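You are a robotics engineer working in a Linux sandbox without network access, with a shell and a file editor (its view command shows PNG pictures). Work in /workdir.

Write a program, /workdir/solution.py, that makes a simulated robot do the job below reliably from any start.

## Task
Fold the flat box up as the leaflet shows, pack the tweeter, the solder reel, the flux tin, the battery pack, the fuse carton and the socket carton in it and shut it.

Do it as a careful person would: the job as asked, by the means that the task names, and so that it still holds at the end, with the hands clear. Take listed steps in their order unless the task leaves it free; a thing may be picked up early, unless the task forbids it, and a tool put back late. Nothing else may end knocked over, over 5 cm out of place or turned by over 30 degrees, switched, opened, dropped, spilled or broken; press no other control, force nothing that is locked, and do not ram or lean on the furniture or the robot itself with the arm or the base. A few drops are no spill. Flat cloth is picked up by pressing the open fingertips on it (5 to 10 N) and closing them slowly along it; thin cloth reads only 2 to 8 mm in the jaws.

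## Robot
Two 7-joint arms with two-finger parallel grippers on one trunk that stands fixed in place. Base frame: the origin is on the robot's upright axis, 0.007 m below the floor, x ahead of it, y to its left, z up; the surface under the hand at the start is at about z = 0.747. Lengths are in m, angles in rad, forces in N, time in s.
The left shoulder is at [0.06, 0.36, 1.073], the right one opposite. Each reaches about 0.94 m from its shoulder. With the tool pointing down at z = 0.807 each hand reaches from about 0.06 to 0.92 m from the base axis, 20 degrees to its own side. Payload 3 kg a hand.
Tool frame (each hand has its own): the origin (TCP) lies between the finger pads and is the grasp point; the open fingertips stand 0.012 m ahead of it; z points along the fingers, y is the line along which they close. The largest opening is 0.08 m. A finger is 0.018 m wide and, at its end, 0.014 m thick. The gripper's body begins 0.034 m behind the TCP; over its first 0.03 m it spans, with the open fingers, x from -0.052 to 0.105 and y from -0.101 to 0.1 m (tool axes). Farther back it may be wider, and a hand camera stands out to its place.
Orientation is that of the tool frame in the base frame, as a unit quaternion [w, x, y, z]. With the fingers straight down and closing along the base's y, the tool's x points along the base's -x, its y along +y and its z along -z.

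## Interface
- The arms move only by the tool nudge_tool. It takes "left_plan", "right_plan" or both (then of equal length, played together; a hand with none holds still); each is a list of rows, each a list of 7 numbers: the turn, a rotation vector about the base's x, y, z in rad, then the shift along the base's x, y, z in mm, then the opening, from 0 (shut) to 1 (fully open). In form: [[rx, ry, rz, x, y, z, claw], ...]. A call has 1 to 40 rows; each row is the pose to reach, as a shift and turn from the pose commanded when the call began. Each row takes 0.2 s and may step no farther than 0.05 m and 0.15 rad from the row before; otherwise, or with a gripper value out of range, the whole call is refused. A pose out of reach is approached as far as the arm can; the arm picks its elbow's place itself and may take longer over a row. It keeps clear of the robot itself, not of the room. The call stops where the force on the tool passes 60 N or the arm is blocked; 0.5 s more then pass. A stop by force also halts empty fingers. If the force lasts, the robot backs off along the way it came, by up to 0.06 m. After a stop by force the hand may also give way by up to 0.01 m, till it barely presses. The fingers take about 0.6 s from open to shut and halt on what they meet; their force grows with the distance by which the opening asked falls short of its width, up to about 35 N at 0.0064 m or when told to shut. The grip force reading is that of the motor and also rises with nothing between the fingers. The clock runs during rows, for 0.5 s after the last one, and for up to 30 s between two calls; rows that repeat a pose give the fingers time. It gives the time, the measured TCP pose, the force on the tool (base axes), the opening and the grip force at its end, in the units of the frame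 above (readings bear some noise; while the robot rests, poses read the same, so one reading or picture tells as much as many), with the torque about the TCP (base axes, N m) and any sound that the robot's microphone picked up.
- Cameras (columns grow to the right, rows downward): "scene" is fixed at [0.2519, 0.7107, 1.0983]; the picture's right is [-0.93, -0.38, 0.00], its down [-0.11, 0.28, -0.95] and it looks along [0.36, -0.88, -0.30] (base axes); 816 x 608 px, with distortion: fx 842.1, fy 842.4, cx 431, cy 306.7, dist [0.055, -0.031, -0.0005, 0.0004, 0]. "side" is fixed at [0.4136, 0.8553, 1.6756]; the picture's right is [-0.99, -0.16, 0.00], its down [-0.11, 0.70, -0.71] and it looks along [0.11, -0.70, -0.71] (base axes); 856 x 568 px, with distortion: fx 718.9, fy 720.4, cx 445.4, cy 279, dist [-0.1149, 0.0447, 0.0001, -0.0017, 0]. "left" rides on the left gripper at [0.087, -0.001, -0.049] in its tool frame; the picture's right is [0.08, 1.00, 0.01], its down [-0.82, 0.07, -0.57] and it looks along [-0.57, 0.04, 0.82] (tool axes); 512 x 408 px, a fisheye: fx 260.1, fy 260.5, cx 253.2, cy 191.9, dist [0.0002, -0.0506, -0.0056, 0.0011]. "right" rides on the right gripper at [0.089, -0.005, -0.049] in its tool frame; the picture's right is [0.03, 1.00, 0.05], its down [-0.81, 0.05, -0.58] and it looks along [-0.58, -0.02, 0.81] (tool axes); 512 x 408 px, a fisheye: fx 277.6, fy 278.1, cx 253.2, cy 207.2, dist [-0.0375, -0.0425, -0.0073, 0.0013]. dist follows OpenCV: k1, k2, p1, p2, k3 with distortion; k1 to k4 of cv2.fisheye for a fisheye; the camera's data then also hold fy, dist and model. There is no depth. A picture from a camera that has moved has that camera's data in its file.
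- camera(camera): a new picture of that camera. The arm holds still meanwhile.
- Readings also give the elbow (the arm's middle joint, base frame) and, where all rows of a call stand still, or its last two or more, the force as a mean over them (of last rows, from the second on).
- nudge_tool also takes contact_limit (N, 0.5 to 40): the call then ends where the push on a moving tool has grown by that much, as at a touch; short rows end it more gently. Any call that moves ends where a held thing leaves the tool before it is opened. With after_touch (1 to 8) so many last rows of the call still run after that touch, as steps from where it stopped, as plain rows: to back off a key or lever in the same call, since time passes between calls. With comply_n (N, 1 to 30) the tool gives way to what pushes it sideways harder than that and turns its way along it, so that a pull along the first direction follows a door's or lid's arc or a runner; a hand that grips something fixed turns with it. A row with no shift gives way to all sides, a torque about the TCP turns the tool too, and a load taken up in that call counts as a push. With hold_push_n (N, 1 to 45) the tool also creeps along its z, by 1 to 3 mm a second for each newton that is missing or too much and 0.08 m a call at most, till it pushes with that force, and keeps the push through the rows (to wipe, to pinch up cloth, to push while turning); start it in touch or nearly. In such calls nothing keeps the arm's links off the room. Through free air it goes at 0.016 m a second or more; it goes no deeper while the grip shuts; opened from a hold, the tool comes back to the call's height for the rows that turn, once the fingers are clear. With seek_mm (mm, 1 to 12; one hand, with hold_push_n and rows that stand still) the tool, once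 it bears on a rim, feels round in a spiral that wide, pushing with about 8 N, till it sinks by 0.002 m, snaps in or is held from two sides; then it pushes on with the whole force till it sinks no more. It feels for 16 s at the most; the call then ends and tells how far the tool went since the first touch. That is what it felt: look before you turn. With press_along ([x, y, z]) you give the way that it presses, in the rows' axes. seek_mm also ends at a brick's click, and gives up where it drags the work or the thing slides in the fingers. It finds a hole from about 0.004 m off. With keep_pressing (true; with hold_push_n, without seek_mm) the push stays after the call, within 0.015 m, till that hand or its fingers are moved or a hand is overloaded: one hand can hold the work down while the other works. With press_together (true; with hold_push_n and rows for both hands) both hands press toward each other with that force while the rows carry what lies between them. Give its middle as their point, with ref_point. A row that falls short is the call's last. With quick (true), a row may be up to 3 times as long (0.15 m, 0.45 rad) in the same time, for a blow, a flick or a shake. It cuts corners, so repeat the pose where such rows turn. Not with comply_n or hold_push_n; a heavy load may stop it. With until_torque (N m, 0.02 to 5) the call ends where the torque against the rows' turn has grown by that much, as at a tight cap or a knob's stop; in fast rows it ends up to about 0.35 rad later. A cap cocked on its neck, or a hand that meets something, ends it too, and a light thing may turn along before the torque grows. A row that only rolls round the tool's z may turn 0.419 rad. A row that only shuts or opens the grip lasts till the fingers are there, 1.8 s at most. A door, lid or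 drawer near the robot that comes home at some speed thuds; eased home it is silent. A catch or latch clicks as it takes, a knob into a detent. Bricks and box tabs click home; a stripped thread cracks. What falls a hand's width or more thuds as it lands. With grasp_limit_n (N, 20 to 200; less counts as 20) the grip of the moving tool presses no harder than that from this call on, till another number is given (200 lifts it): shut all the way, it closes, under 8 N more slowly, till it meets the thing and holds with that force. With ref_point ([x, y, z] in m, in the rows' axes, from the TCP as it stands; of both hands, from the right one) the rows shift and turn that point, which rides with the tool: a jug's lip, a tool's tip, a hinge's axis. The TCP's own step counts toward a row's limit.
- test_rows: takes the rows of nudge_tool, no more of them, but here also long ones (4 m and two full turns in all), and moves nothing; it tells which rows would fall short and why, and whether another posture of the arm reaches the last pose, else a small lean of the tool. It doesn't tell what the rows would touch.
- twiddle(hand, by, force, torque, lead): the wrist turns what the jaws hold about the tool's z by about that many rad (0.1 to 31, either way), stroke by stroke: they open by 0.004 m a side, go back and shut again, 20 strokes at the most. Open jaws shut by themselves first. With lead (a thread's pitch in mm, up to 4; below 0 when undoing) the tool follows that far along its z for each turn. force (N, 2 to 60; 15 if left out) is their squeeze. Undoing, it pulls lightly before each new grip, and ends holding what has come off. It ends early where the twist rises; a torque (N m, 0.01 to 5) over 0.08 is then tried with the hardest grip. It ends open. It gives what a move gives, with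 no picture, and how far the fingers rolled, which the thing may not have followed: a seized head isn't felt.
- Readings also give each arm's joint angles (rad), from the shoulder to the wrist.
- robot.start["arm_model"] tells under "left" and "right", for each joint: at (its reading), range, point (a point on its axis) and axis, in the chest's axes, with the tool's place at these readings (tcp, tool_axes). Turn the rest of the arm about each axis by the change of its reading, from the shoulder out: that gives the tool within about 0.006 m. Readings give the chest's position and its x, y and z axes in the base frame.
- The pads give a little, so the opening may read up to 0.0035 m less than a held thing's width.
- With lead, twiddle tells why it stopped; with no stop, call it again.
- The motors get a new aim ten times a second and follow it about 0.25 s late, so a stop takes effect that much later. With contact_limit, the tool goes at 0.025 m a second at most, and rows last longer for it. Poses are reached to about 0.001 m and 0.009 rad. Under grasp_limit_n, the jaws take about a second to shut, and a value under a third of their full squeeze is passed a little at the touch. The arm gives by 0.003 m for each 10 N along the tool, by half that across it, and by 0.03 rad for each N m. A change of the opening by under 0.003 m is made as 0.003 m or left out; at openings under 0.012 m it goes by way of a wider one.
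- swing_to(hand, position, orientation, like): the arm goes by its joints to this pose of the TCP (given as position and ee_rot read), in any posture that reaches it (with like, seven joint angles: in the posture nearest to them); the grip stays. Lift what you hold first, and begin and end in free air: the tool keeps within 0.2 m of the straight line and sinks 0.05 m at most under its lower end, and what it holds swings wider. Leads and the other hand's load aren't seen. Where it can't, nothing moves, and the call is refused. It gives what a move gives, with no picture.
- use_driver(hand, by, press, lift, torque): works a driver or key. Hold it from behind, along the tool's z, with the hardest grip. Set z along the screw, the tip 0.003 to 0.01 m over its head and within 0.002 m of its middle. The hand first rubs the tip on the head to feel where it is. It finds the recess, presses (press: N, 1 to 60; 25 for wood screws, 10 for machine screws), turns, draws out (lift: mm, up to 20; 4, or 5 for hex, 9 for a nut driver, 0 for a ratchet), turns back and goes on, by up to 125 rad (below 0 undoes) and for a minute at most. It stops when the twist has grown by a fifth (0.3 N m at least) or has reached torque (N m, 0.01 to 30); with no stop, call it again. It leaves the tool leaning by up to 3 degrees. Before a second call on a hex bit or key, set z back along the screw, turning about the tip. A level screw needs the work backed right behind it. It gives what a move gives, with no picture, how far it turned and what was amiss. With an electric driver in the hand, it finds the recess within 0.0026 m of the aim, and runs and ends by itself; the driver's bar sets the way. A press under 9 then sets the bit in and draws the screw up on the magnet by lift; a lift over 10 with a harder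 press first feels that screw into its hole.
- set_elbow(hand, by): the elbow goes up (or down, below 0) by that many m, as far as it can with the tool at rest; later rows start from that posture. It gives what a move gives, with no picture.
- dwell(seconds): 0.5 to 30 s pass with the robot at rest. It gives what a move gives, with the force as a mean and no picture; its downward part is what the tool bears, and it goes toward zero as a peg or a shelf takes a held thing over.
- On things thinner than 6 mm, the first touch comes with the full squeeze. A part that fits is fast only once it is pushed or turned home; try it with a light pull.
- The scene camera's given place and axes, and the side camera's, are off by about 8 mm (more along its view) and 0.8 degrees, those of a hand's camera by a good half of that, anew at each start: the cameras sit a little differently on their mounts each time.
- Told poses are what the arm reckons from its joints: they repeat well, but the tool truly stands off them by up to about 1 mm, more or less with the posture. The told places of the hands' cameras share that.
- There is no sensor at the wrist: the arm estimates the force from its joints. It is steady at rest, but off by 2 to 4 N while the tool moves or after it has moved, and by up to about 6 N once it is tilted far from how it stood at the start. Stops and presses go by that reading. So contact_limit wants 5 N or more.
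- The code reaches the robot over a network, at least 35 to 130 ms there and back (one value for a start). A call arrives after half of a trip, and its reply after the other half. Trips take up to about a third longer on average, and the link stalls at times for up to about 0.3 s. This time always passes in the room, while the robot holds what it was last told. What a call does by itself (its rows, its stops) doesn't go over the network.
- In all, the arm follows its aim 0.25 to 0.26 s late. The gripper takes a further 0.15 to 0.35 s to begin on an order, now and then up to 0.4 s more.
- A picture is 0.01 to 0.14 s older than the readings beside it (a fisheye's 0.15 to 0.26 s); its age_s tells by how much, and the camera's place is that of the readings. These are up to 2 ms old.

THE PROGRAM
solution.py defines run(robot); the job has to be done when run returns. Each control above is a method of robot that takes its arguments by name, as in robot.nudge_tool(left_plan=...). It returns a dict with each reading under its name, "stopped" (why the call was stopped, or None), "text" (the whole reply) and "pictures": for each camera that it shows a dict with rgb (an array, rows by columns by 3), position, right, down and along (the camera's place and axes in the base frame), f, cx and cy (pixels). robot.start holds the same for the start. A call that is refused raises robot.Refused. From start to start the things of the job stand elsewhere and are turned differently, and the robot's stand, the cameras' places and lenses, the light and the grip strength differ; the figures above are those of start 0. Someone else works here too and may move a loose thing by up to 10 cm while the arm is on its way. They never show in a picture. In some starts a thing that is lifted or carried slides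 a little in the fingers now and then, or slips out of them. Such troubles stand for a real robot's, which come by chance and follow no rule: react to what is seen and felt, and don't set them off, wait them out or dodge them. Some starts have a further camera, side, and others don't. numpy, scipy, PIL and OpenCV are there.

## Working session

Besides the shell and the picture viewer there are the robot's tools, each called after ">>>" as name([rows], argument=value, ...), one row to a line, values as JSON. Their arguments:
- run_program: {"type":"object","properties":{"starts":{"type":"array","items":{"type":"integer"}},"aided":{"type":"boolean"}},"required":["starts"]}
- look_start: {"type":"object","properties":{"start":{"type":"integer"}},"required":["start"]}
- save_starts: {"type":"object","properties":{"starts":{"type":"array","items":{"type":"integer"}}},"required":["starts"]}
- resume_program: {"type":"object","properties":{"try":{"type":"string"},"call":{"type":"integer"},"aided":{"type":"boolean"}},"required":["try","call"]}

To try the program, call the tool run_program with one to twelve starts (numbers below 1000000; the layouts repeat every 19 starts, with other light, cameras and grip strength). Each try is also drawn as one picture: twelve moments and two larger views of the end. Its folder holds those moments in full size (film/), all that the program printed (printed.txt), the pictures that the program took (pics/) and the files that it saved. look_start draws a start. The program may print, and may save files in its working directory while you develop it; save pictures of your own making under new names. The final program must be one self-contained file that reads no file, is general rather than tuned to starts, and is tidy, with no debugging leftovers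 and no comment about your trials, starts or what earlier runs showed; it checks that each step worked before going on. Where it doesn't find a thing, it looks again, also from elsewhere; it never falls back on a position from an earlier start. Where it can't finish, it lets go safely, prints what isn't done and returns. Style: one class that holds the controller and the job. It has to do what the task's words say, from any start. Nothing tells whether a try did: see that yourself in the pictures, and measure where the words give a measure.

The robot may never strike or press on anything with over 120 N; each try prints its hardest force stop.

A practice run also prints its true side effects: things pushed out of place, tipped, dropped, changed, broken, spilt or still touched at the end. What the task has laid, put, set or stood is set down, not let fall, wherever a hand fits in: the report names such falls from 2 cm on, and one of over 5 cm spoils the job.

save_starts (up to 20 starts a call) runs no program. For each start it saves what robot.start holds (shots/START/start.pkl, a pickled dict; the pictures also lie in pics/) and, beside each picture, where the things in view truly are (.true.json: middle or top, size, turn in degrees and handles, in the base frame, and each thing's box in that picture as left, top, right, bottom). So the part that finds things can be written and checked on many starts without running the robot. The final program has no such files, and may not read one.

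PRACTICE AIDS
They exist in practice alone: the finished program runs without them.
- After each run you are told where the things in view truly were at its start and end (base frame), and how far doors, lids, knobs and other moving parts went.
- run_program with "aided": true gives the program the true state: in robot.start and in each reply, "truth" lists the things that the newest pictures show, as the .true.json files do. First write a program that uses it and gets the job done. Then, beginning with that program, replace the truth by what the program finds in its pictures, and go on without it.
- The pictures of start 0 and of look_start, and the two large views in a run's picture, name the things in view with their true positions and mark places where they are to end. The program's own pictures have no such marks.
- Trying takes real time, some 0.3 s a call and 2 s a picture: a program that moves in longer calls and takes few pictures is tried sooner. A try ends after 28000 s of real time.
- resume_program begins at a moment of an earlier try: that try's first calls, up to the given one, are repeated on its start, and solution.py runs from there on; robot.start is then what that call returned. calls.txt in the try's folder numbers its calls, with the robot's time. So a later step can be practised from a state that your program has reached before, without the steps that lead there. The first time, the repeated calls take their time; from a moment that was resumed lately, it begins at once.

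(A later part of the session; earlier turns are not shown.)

View /tmp/check47511b.png

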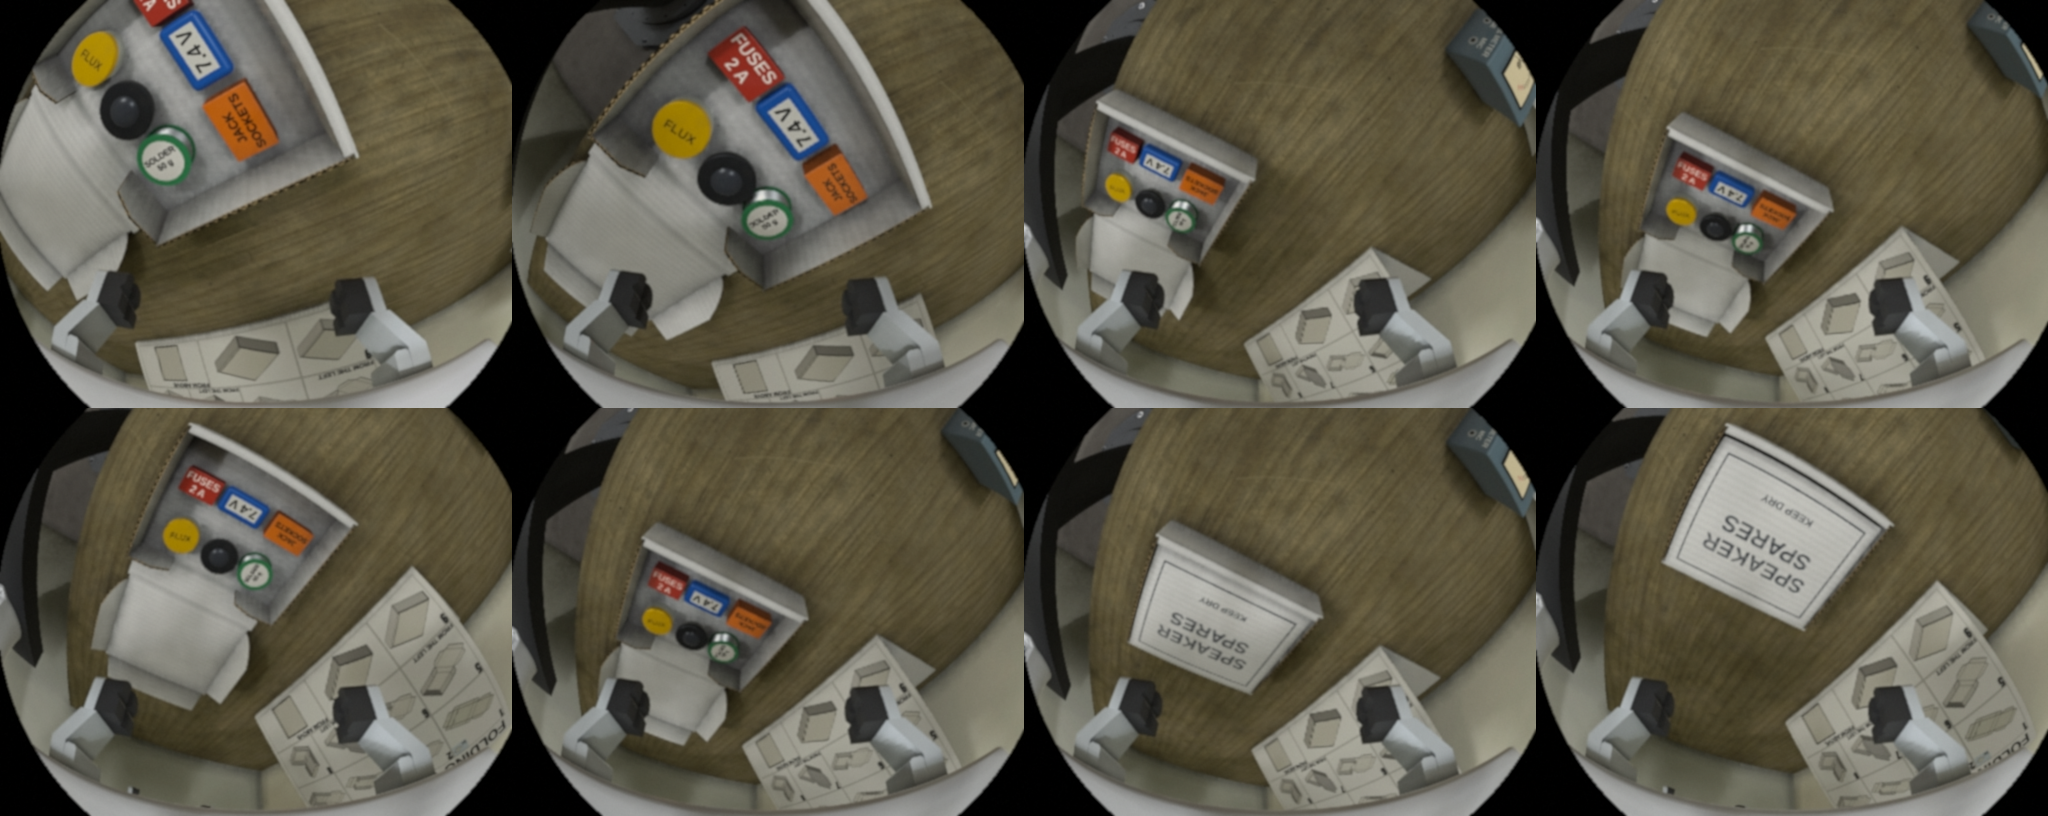

